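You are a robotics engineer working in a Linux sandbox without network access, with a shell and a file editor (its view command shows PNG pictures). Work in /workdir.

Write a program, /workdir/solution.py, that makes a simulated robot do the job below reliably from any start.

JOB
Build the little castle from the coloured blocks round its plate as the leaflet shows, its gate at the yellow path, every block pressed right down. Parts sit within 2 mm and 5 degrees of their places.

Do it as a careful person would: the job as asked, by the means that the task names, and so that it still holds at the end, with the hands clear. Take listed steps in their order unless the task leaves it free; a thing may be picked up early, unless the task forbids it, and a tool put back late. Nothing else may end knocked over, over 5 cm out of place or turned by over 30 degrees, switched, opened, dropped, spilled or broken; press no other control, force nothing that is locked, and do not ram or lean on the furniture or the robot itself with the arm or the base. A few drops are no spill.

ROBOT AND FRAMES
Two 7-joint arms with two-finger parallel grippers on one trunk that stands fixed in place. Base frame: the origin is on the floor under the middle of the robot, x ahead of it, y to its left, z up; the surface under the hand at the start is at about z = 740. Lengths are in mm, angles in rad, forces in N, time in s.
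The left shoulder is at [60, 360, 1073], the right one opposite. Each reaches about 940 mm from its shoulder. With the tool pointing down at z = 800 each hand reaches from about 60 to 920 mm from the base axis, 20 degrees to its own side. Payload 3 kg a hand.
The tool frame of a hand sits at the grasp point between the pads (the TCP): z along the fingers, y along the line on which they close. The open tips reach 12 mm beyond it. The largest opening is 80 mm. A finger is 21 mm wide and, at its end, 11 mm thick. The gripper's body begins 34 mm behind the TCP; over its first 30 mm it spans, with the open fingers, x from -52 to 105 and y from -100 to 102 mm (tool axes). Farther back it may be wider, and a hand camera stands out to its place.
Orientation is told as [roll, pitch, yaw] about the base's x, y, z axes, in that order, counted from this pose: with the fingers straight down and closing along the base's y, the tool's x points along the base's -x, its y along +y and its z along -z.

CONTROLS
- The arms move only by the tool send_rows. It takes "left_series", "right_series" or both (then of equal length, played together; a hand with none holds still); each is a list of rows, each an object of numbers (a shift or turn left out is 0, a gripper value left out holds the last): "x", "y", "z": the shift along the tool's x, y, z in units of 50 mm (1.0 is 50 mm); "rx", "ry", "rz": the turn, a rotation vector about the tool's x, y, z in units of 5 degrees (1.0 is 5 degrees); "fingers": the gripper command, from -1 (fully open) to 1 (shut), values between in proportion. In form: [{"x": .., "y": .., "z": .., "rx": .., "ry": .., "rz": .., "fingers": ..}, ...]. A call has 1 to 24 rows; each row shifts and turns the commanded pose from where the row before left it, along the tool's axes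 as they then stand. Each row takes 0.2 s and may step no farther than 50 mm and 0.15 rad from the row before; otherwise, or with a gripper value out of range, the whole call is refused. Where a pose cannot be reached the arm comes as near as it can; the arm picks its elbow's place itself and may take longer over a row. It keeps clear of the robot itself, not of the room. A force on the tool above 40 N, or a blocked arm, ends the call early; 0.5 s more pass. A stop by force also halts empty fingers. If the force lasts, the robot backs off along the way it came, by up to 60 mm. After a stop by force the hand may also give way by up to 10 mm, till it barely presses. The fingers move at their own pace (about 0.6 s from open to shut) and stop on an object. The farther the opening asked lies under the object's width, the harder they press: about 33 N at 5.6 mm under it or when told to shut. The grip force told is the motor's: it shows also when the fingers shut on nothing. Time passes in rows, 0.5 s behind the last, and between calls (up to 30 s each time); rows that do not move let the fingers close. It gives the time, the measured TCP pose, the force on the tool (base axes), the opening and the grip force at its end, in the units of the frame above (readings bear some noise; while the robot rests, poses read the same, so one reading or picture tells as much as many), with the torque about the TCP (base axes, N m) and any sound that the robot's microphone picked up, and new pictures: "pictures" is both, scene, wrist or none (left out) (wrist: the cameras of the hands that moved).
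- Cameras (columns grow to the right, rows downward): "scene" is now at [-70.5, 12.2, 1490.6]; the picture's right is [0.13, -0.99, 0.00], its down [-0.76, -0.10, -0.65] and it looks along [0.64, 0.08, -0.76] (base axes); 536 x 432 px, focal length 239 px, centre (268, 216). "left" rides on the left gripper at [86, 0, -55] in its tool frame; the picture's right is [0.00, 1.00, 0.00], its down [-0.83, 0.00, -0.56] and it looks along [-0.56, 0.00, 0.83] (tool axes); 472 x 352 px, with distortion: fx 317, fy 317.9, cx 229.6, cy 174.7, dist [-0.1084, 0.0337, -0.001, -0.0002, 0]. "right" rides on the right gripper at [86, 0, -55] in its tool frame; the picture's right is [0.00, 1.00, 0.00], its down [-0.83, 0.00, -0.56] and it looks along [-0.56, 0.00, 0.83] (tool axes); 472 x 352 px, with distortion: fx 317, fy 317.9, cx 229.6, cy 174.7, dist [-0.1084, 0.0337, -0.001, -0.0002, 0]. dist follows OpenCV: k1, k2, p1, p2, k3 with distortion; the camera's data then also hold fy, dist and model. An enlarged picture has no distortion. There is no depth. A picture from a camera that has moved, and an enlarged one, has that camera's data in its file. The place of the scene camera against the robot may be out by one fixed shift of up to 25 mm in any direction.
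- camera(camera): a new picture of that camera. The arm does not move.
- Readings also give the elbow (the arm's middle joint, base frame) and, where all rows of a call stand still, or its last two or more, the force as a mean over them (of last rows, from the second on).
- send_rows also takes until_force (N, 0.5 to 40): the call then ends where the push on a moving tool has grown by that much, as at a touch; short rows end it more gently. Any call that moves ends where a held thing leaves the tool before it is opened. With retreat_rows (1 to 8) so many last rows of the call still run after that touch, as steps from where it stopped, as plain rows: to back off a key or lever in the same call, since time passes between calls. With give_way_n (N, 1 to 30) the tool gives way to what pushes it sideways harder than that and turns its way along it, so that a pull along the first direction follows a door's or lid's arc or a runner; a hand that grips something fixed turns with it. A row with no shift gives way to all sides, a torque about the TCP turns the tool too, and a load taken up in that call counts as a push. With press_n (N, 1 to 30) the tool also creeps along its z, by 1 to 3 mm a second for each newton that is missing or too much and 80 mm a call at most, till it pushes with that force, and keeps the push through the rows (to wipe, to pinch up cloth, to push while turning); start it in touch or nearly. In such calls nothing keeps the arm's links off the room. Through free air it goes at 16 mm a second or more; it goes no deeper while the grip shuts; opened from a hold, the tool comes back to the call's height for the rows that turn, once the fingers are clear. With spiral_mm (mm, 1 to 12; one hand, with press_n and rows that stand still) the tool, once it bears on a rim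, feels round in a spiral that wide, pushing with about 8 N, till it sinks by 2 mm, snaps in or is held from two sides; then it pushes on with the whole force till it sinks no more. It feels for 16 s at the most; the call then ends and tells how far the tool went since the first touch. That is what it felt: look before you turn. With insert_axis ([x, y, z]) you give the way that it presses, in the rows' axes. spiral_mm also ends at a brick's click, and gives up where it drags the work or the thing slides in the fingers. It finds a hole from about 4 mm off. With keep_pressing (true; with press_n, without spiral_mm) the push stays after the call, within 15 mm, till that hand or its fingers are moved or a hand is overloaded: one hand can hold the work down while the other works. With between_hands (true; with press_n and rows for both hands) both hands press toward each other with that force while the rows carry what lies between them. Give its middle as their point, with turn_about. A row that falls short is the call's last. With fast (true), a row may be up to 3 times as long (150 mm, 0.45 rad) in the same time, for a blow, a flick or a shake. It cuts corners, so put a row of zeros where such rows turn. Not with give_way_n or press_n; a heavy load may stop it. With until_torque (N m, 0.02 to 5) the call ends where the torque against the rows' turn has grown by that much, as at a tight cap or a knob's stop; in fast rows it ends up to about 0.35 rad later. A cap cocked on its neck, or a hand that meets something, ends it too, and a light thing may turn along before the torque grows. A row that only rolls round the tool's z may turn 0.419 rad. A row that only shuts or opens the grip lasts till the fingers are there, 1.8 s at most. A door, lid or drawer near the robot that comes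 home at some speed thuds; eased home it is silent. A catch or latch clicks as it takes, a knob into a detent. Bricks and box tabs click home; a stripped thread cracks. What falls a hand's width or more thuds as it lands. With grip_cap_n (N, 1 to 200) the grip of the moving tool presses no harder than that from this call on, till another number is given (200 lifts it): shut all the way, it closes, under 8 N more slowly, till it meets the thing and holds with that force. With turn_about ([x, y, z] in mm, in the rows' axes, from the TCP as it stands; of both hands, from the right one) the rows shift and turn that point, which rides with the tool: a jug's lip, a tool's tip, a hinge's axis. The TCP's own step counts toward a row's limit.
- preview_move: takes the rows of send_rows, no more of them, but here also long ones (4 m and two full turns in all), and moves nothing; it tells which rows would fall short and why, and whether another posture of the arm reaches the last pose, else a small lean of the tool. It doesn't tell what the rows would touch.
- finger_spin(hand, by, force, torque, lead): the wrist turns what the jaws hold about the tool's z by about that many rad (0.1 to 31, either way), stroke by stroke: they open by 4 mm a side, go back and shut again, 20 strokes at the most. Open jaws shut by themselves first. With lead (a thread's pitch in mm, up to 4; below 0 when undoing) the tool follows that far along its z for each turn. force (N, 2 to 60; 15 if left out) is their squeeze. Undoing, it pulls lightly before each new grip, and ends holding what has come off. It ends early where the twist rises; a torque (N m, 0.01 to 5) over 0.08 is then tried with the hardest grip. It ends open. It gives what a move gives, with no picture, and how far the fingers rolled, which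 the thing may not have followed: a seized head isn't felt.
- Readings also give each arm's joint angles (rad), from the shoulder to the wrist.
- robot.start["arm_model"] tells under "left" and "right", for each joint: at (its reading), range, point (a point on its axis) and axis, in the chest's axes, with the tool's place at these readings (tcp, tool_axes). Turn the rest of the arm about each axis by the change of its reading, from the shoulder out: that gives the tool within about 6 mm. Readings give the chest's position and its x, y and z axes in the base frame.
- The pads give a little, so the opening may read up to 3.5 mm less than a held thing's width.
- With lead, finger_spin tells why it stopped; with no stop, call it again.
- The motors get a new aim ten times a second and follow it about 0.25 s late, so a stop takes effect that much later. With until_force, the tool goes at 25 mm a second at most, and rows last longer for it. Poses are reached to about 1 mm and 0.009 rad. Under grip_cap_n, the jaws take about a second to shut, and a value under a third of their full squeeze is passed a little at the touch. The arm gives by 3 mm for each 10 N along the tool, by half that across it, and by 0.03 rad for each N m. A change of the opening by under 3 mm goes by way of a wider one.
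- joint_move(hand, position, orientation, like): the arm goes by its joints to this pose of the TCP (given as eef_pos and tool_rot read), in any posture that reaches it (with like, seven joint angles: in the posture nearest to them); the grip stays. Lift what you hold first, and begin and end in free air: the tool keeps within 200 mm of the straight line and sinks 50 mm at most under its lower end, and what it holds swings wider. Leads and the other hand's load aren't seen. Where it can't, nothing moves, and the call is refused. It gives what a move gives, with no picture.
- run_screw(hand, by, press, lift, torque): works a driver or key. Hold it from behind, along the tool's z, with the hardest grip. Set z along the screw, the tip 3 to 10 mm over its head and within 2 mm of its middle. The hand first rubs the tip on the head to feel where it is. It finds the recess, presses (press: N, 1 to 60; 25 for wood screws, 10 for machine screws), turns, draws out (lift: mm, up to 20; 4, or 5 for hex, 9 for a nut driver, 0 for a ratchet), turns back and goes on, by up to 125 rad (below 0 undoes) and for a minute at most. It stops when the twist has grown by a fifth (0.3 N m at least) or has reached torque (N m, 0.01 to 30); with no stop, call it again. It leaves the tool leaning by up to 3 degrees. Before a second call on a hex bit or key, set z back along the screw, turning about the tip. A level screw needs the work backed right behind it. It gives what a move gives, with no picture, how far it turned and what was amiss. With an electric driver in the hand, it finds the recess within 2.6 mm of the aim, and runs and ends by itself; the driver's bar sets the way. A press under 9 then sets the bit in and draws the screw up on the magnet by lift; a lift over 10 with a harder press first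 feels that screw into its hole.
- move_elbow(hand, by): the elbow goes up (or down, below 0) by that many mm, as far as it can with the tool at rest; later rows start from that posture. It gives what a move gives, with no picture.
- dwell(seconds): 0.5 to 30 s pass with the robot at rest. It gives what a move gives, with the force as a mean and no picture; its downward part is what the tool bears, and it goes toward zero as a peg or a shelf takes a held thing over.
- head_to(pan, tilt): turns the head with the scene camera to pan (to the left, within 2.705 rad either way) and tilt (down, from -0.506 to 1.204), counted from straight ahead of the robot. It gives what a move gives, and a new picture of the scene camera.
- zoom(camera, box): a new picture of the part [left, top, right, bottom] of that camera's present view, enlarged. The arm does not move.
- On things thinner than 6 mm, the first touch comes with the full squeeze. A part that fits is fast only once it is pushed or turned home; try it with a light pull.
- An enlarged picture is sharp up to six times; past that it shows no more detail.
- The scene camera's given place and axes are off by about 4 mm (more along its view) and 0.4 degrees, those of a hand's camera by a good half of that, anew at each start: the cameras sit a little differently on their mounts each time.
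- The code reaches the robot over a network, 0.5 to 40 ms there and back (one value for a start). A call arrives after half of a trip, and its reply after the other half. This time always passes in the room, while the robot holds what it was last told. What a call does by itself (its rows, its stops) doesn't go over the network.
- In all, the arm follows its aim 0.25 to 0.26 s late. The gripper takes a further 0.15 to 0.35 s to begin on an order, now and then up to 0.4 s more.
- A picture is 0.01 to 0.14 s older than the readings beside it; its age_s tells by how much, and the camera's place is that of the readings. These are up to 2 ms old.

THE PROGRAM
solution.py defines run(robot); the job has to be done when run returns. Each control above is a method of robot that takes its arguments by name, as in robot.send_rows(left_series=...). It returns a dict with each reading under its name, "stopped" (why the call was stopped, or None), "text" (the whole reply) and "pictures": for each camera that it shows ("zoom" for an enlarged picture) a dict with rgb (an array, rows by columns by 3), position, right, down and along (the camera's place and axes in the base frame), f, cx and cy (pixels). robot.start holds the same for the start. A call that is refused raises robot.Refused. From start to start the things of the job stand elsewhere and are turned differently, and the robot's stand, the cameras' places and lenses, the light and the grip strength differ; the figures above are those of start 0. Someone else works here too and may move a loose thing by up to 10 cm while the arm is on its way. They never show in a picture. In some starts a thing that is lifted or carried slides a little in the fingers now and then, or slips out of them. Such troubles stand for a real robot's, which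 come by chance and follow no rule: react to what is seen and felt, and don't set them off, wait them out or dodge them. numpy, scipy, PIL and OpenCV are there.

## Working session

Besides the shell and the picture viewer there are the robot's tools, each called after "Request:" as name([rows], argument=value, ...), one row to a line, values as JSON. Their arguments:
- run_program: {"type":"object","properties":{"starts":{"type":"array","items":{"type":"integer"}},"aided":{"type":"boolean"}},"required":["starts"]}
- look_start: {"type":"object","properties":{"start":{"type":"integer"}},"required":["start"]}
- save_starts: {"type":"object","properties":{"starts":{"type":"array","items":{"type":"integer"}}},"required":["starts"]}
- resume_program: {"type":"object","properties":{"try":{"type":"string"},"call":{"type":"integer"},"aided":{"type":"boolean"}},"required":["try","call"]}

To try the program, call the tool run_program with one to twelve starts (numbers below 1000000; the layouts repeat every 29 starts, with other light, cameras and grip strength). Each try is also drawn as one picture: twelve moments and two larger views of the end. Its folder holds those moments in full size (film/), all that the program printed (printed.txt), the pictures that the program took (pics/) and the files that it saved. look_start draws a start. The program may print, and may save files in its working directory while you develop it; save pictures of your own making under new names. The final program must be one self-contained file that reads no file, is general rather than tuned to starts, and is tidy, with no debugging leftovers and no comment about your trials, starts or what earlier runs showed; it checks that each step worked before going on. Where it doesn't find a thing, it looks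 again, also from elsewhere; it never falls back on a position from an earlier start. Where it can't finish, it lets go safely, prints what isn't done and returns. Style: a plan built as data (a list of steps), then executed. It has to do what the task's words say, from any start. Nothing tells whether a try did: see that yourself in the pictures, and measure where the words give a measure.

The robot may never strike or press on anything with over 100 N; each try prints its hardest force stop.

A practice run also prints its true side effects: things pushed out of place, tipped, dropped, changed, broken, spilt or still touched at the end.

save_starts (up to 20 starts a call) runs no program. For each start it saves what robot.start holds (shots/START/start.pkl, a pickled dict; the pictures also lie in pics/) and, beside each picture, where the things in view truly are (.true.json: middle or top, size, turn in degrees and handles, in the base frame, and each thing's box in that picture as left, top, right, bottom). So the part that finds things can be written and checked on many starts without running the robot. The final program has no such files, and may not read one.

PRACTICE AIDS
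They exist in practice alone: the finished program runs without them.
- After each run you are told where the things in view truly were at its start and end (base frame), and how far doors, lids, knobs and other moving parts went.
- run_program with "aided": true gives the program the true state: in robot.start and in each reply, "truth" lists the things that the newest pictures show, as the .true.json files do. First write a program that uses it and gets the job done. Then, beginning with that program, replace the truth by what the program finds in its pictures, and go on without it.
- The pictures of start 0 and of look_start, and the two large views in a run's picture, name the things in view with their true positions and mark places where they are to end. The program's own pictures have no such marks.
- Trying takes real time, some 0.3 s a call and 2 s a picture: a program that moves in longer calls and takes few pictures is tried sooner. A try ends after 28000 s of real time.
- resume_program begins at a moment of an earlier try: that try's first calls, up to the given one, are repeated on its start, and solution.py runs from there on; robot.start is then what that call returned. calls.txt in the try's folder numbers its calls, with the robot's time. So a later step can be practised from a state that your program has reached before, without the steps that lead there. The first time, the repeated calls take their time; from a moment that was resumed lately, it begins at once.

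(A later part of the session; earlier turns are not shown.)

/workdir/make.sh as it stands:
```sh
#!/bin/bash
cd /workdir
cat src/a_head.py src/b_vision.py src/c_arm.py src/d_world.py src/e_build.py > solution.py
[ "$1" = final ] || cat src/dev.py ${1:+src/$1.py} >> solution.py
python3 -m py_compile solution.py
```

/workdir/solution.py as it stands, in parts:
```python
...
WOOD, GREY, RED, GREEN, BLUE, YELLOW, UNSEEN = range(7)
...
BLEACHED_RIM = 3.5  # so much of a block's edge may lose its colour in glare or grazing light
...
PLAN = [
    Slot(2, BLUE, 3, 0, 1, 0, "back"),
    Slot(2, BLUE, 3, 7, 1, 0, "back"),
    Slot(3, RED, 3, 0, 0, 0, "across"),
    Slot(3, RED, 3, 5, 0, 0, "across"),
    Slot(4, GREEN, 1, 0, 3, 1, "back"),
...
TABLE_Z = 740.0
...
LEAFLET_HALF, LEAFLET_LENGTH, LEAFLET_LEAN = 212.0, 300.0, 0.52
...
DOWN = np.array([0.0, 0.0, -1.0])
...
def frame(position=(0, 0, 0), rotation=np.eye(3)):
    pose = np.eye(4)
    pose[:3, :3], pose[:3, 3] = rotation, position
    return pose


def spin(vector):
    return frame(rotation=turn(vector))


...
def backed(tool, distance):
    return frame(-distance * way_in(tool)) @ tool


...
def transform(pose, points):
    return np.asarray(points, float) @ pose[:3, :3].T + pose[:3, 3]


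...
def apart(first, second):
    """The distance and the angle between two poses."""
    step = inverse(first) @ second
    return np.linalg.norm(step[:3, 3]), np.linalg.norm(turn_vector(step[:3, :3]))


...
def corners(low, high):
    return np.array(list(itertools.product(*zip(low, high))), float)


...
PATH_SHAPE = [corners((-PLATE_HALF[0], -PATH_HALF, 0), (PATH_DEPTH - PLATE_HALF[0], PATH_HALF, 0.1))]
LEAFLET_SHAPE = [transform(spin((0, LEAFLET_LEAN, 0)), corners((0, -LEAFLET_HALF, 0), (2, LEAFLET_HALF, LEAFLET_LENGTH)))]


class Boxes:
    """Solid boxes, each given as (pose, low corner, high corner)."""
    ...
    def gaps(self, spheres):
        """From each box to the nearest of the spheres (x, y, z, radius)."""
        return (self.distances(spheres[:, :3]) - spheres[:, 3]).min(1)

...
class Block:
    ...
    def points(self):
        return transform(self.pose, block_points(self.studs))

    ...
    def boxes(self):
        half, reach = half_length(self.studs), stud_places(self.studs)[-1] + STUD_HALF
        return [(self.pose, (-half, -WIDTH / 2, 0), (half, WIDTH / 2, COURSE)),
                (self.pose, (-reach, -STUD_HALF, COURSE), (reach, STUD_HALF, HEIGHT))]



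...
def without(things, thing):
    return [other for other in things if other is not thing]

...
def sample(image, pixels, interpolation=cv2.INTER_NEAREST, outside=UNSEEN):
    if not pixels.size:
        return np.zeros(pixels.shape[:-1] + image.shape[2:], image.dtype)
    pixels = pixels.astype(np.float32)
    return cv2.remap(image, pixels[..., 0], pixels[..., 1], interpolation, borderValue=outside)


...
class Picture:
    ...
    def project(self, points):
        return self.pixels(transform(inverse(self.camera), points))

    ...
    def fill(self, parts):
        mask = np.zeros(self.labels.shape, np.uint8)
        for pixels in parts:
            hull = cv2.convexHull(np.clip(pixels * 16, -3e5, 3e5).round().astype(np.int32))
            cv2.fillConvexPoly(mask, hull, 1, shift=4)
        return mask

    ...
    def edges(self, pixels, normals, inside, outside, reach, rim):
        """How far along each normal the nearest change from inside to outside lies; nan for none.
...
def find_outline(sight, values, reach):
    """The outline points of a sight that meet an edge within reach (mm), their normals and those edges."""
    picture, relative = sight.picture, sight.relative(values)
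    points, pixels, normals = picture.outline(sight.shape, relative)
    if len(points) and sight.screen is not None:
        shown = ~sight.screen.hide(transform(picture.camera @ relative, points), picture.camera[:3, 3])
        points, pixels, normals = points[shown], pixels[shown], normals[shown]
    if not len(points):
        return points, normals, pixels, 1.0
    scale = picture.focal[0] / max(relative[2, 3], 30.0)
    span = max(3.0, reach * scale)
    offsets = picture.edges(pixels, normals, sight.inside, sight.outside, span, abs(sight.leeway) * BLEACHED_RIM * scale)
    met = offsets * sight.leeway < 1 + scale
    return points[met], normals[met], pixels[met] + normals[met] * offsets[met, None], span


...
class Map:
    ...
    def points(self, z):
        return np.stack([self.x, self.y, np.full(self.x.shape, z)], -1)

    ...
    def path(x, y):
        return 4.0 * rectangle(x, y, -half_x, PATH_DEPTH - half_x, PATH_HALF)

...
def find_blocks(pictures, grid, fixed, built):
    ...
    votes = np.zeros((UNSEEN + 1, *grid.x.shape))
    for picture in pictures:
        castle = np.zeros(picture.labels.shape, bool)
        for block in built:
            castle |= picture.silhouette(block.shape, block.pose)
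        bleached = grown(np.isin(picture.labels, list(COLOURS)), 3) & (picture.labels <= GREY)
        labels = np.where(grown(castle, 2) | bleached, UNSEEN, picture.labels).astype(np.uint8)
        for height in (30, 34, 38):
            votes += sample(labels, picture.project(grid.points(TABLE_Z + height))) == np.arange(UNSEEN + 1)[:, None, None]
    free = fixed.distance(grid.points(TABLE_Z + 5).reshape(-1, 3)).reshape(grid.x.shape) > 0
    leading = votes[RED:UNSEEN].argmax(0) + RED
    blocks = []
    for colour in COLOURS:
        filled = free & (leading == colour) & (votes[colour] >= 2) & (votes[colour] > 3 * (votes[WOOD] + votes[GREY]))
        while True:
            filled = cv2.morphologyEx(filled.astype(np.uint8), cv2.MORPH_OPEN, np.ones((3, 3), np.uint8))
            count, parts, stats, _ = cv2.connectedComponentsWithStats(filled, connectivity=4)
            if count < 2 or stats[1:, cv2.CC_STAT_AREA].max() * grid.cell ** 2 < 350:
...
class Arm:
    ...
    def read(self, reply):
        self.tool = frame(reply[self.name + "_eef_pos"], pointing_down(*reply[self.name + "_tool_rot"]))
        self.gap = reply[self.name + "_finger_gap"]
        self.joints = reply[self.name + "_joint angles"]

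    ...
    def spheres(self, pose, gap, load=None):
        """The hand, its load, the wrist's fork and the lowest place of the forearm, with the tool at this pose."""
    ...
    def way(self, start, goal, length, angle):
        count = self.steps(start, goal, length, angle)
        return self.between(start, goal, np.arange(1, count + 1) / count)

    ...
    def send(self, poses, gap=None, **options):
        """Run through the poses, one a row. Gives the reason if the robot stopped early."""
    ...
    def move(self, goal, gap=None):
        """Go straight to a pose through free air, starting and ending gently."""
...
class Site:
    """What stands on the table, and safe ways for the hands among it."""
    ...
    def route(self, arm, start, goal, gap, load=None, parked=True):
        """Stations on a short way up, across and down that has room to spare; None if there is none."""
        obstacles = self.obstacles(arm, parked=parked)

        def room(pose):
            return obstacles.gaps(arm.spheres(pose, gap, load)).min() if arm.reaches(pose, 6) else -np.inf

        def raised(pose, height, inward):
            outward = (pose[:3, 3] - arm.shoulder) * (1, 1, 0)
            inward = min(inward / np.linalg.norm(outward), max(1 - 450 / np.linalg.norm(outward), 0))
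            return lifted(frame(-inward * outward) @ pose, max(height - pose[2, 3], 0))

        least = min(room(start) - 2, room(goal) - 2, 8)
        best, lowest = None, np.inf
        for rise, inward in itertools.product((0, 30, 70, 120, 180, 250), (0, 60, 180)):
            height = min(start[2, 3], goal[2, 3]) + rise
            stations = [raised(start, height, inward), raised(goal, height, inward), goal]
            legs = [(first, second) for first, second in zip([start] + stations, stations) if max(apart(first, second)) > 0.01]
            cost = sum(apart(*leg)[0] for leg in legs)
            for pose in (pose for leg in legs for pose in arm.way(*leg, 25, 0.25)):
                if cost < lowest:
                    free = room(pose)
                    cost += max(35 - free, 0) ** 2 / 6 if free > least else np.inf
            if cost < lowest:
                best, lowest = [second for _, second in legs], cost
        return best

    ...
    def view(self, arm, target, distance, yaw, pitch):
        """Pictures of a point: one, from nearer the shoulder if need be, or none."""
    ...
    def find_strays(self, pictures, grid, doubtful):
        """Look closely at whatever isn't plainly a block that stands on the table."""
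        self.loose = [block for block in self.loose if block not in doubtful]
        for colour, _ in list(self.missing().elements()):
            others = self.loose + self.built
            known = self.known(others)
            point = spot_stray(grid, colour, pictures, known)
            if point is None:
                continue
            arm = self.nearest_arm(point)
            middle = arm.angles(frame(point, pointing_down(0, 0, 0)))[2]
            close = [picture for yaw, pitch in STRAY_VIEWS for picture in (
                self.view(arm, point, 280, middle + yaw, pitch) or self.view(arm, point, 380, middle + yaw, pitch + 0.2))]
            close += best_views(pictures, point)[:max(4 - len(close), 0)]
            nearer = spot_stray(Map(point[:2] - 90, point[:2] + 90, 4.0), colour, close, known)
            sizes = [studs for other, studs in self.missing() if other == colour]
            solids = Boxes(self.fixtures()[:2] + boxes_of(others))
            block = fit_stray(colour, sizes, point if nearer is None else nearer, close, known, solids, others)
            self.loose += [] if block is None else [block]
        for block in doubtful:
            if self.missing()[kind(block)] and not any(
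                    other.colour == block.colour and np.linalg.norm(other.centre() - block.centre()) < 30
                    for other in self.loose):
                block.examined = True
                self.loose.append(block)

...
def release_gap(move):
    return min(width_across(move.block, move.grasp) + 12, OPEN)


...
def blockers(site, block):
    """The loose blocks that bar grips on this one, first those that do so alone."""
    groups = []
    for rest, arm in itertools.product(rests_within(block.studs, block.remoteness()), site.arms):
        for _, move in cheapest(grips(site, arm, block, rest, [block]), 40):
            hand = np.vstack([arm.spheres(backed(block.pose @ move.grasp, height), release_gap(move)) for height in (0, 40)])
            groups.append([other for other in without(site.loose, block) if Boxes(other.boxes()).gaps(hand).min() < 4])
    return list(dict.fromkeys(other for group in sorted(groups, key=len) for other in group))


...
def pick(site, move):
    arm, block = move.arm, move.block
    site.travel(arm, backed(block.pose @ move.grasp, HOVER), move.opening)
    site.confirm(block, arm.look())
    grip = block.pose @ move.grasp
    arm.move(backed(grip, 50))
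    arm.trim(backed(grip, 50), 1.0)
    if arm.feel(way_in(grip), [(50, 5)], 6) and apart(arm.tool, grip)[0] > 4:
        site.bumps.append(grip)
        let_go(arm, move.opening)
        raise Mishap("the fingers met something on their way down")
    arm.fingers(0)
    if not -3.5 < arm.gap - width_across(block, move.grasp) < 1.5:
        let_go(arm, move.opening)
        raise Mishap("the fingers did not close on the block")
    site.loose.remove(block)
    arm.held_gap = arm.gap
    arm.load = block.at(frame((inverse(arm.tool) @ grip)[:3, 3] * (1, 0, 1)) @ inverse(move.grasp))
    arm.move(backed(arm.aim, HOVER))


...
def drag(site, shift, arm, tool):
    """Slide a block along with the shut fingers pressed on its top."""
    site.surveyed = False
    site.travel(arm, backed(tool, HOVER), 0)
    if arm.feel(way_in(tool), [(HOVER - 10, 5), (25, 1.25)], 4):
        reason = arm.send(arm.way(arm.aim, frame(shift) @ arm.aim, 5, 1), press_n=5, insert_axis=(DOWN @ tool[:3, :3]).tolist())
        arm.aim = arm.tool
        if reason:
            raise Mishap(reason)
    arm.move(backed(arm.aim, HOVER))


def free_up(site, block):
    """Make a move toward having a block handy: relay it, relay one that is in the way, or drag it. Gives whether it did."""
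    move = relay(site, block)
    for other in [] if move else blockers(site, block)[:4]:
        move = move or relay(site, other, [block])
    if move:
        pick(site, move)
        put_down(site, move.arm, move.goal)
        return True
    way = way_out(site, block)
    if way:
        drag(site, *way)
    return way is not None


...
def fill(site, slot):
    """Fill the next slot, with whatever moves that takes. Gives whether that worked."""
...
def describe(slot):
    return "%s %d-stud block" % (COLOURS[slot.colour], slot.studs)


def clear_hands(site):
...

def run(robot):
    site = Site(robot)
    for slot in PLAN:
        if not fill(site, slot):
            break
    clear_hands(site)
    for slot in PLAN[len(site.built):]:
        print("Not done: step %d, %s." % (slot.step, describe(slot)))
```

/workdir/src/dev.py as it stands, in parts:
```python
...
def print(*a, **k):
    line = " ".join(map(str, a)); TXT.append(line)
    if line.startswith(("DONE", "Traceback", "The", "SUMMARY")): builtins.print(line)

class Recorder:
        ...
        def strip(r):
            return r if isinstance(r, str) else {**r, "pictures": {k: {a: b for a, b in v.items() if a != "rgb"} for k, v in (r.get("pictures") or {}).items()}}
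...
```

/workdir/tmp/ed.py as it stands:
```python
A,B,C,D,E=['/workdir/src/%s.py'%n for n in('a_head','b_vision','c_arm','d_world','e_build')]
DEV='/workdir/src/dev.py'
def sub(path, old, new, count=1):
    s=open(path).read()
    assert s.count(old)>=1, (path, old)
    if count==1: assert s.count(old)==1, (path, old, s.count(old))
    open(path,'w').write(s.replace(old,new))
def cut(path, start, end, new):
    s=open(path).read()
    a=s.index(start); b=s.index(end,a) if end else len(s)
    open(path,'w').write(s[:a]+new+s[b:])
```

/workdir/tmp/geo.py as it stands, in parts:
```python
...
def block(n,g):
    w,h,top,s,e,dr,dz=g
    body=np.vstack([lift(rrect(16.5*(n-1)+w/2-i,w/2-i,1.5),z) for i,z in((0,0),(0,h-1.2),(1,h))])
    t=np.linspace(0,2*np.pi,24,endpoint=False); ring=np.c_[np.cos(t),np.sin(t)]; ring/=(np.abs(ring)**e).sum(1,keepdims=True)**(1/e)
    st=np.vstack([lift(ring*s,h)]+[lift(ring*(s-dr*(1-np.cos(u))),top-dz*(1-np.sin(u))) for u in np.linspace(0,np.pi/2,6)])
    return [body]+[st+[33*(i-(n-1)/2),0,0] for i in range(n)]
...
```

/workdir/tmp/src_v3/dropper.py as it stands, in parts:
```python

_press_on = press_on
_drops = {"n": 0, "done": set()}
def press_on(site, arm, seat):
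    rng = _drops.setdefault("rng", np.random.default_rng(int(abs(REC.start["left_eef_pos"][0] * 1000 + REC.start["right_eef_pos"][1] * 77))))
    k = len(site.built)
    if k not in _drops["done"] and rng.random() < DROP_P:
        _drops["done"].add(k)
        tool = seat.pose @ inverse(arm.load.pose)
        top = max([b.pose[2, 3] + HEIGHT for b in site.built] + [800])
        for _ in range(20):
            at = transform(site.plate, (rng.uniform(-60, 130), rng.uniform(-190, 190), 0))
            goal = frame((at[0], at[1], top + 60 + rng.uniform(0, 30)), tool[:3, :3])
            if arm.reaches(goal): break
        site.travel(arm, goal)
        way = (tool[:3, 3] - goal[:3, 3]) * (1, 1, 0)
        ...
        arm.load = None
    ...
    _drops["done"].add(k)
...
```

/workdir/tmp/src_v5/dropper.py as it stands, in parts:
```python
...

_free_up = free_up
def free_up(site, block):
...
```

```bash
cd /workdir && python3 - <<'E'
import sys,re; sys.path.insert(0,'tmp')
from ed import *
cut(E,'def run(robot):',None,'''def run(robot):
    site = Site(robot)
    undone = list(PLAN)
    while undone and fill(site, undone[0]):
        undone.pop(0)
    clear_hands(site)
    for slot in undone:
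        print("Not done: step %d, %s." % (slot.step, describe(slot)))
''')
sub(A,'''LEAFLET_SHAPE = [transform(spin((0, LEAFLET_LEAN, 0)), corners((0, -LEAFLET_HALF, 0), (2, LEAFLET_HALF, LEAFLET_LENGTH)))]''',
'''LEAFLET_SHAPE = [transform(spin((0, LEAFLET_LEAN, 0)),
                           corners((0, -LEAFLET_HALF, 0), (2, LEAFLET_HALF, LEAFLET_LENGTH)))]''')
sub(B,'''    offsets = picture.edges(pixels, normals, sight.inside, sight.outside, span, abs(sight.leeway) * BLEACHED_RIM * scale)
''','''    rim = abs(sight.leeway) * BLEACHED_RIM * scale
    offsets = picture.edges(pixels, normals, sight.inside, sight.outside, span, rim)
''')
sub(B,'''            votes += sample(labels, picture.project(grid.points(TABLE_Z + height))) == np.arange(UNSEEN + 1)[:, None, None]
''','''            shown = sample(labels, picture.project(grid.points(TABLE_Z + height)))
            votes += shown == np.arange(UNSEEN + 1)[:, None, None]
''')
sub(D,'''            legs = [(first, second) for first, second in zip([start] + stations, stations) if max(apart(first, second)) > 0.01]
''','''            legs = [leg for leg in zip([start] + stations, stations) if max(apart(*leg)) > 0.01]
''')
sub(D,'''                self.view(arm, point, 280, middle + yaw, pitch) or self.view(arm, point, 380, middle + yaw, pitch + 0.2))]
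''','''                self.view(arm, point, 280, middle + yaw, pitch)
                or self.view(arm, point, 380, middle + yaw, pitch + 0.2))]
''')
sub(E,'''            hand = np.vstack([arm.spheres(backed(block.pose @ move.grasp, height), release_gap(move)) for height in (0, 40)])
            groups.append([other for other in without(site.loose, block) if Boxes(other.boxes()).gaps(hand).min() < 4])
''','''            grip = block.pose @ move.grasp
            hand = np.vstack([arm.spheres(backed(grip, height), release_gap(move)) for height in (0, 40)])
            groups.append([other for other in without(site.loose, block) if Boxes(other.boxes()).gaps(hand).min() < 4])
''')
sub(E,'''        reason = arm.send(arm.way(arm.aim, frame(shift) @ arm.aim, 5, 1), press_n=5, insert_axis=(DOWN @ tool[:3, :3]).tolist())
''','''        track = arm.way(arm.aim, frame(shift) @ arm.aim, 5, 1)
        reason = arm.send(track, press_n=5, insert_axis=(DOWN @ tool[:3, :3]).tolist())
''')
sub(E,'''    """Make a move toward having a block handy: relay it, relay one that is in the way, or drag it. Gives whether it did."""''',
'''    """Relay a block, or else one that is in its way, or else drag it. Gives whether any of that could be done."""''')
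for p in (A,B,C,D,E):
    s=open(p).read().strip('\n')
    s=re.sub(r'\n{4,}','\n\n\n',s)
    open(p,'w').write(('' if p==A else '\n\n')+s+'\n')
E
./make.sh final; awk 'length>120 {print FILENAME": "FNR": "length}' solution.py; grep -n -i "start\b\|trial\|debug\|TODO" solution.py | grep "#\|\"\"\"" | cut -c1-150; grep -n "#" solution.py | cut -c1-170 | head -70; ./make.sh dropper; sed -i 's/^DROP_P = .*/DROP_P = 0.25/; ' src/dropper.py; python3 - <<'E'
s=open('/workdir/src/dropper.py').read()
print(s[s.index('_free_up = free_up'):])
E
```

```text
944:        """Poses on the straight way from start to goal, turning the way that the wrist allows."""
16:# What a pixel shows.
19:GUISES = {RED: [RED], GREEN: [GREEN, YELLOW], BLUE: [BLUE], YELLOW: [YELLOW]}  # in the table's warm glow
20:PATH_GUISES = [YELLOW, WOOD]  # in glare
22:WOOD_CHROMA = (0.17, 0.48)  # redness and yellowness of the table in white light
23:BLEACHED_RIM = 3.5  # so much of a block's edge may lose its colour in glare or grazing light
25:# Seen from the path, columns 0..7 run left to right and rows 0..3 front to back.
26:# A slot names the first stud that its block covers and the way that the block runs from there.
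48:# A block's frame lies in the middle of its underside: x along it, z toward the studs.
55:# The plate's frame lies in the middle of its top face: x away from the path, y to the left.
62:# The leaflet's frame lies in the middle of its lower edge: x toward its back.
65:PAD_CENTRE = 3.5    # along the tool's z
67:GRIP_HEIGHT = 36.0  # of the TCP in a block: the fingertips clear the studs of the course below
68:HOVER = 75.0        # above a grasp or a seat, where the hand looks before it goes down
69:DRAG = 90.0         # how far a block that can't be grasped is slid
70:MARGIN = 70.0       # from the table's edge to where a block may be put
73:MOVES, MISHAPS = 30, 10  # allowed for one slot
80:SETBACKS = (Mishap, ValueError, cv2.error)  # the latter two: pictures that give a fit nothing to work on
87:# ---------------------------------------------------------------- geometry
169:# A shape is a list of convex parts, each given by its vertices.
256:        self.examined = False  # from close by and from all sides
298:# ---------------------------------------------------------------- pictures
432:# A shape seen in a picture: relative(values) is its pose in the camera's frame, inside and outside are
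433:# the labels at its outline, and screen holds what may hide it. A block's colour ends somewhere between
434:# two outlines: leeway is 1 for the inner one and -1 for the outer one.
506:    best = (70, load.pose)  # with less of an outline than this, it is taken to sit as before
839:# ---------------------------------------------------------------- the arms
844:STEEPEST = 1.3  # lean of the tool
845:ALOFT = 1070.0  # at this height a hand near its shoulder is far from all on the table
847:# stretch: from the shoulder; bend: how far the hand is from folding outward; roll: from the middle of its range.
888:        self.load = None  # the block in the fingers, posed in the tool's frame
889:        self.held_gap = OPEN  # the opening with which it was taken
1072:# ---------------------------------------------------------------- the table
1074:ASIDE, BEHIND = 710.0, 510.0  # how far from the plate's middle the arms may go
1076:# Views in search of the plate: the head's pan and tilt, then the hand's pitch.
1078:# Views of the plate for calibration: yaw from the way out of the shoulder, pitch, distance.
1080:# Rounds of views of the table, as places in the plate's frame. The later ones serve if a block is missing.
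1084:# Views of a block that has fallen: yaw from the middle of the wrist's range, pitch.
1095:        self.table = None  # its outline
1097:        self.bumps = []  # grips on the way to which the hand met something
1329:# ---------------------------------------------------------------- choosing moves
1331:# An arm takes a block with the tool at grasp (in the block's frame), its fingers this far open
1332:# beforehand, and brings it to the pose goal.
1555:# ---------------------------------------------------------------- making moves
_free_up = free_up
def free_up(site, block):
    if not block.standing() and not _drops.get("dragged"):
        _drops["dragged"] = True
        way = way_out(site, block)
        if way:
            drag(site, *way)
            return True
    return _free_up(site, block)
```

```bash
cd /workdir && python3 - <<'E'
s=open('/workdir/src/dropper.py').read()
open('/workdir/src/dropper.py','w').write(s[:s.index('_free_up = free_up')])
E
./make.sh dropper; tail -5 solution.py
```

```text
        raise Mishap("dropped")
    _drops["done"].add(k)
    return _press_on(site, arm, seat)
DROP_P = 0.25
```

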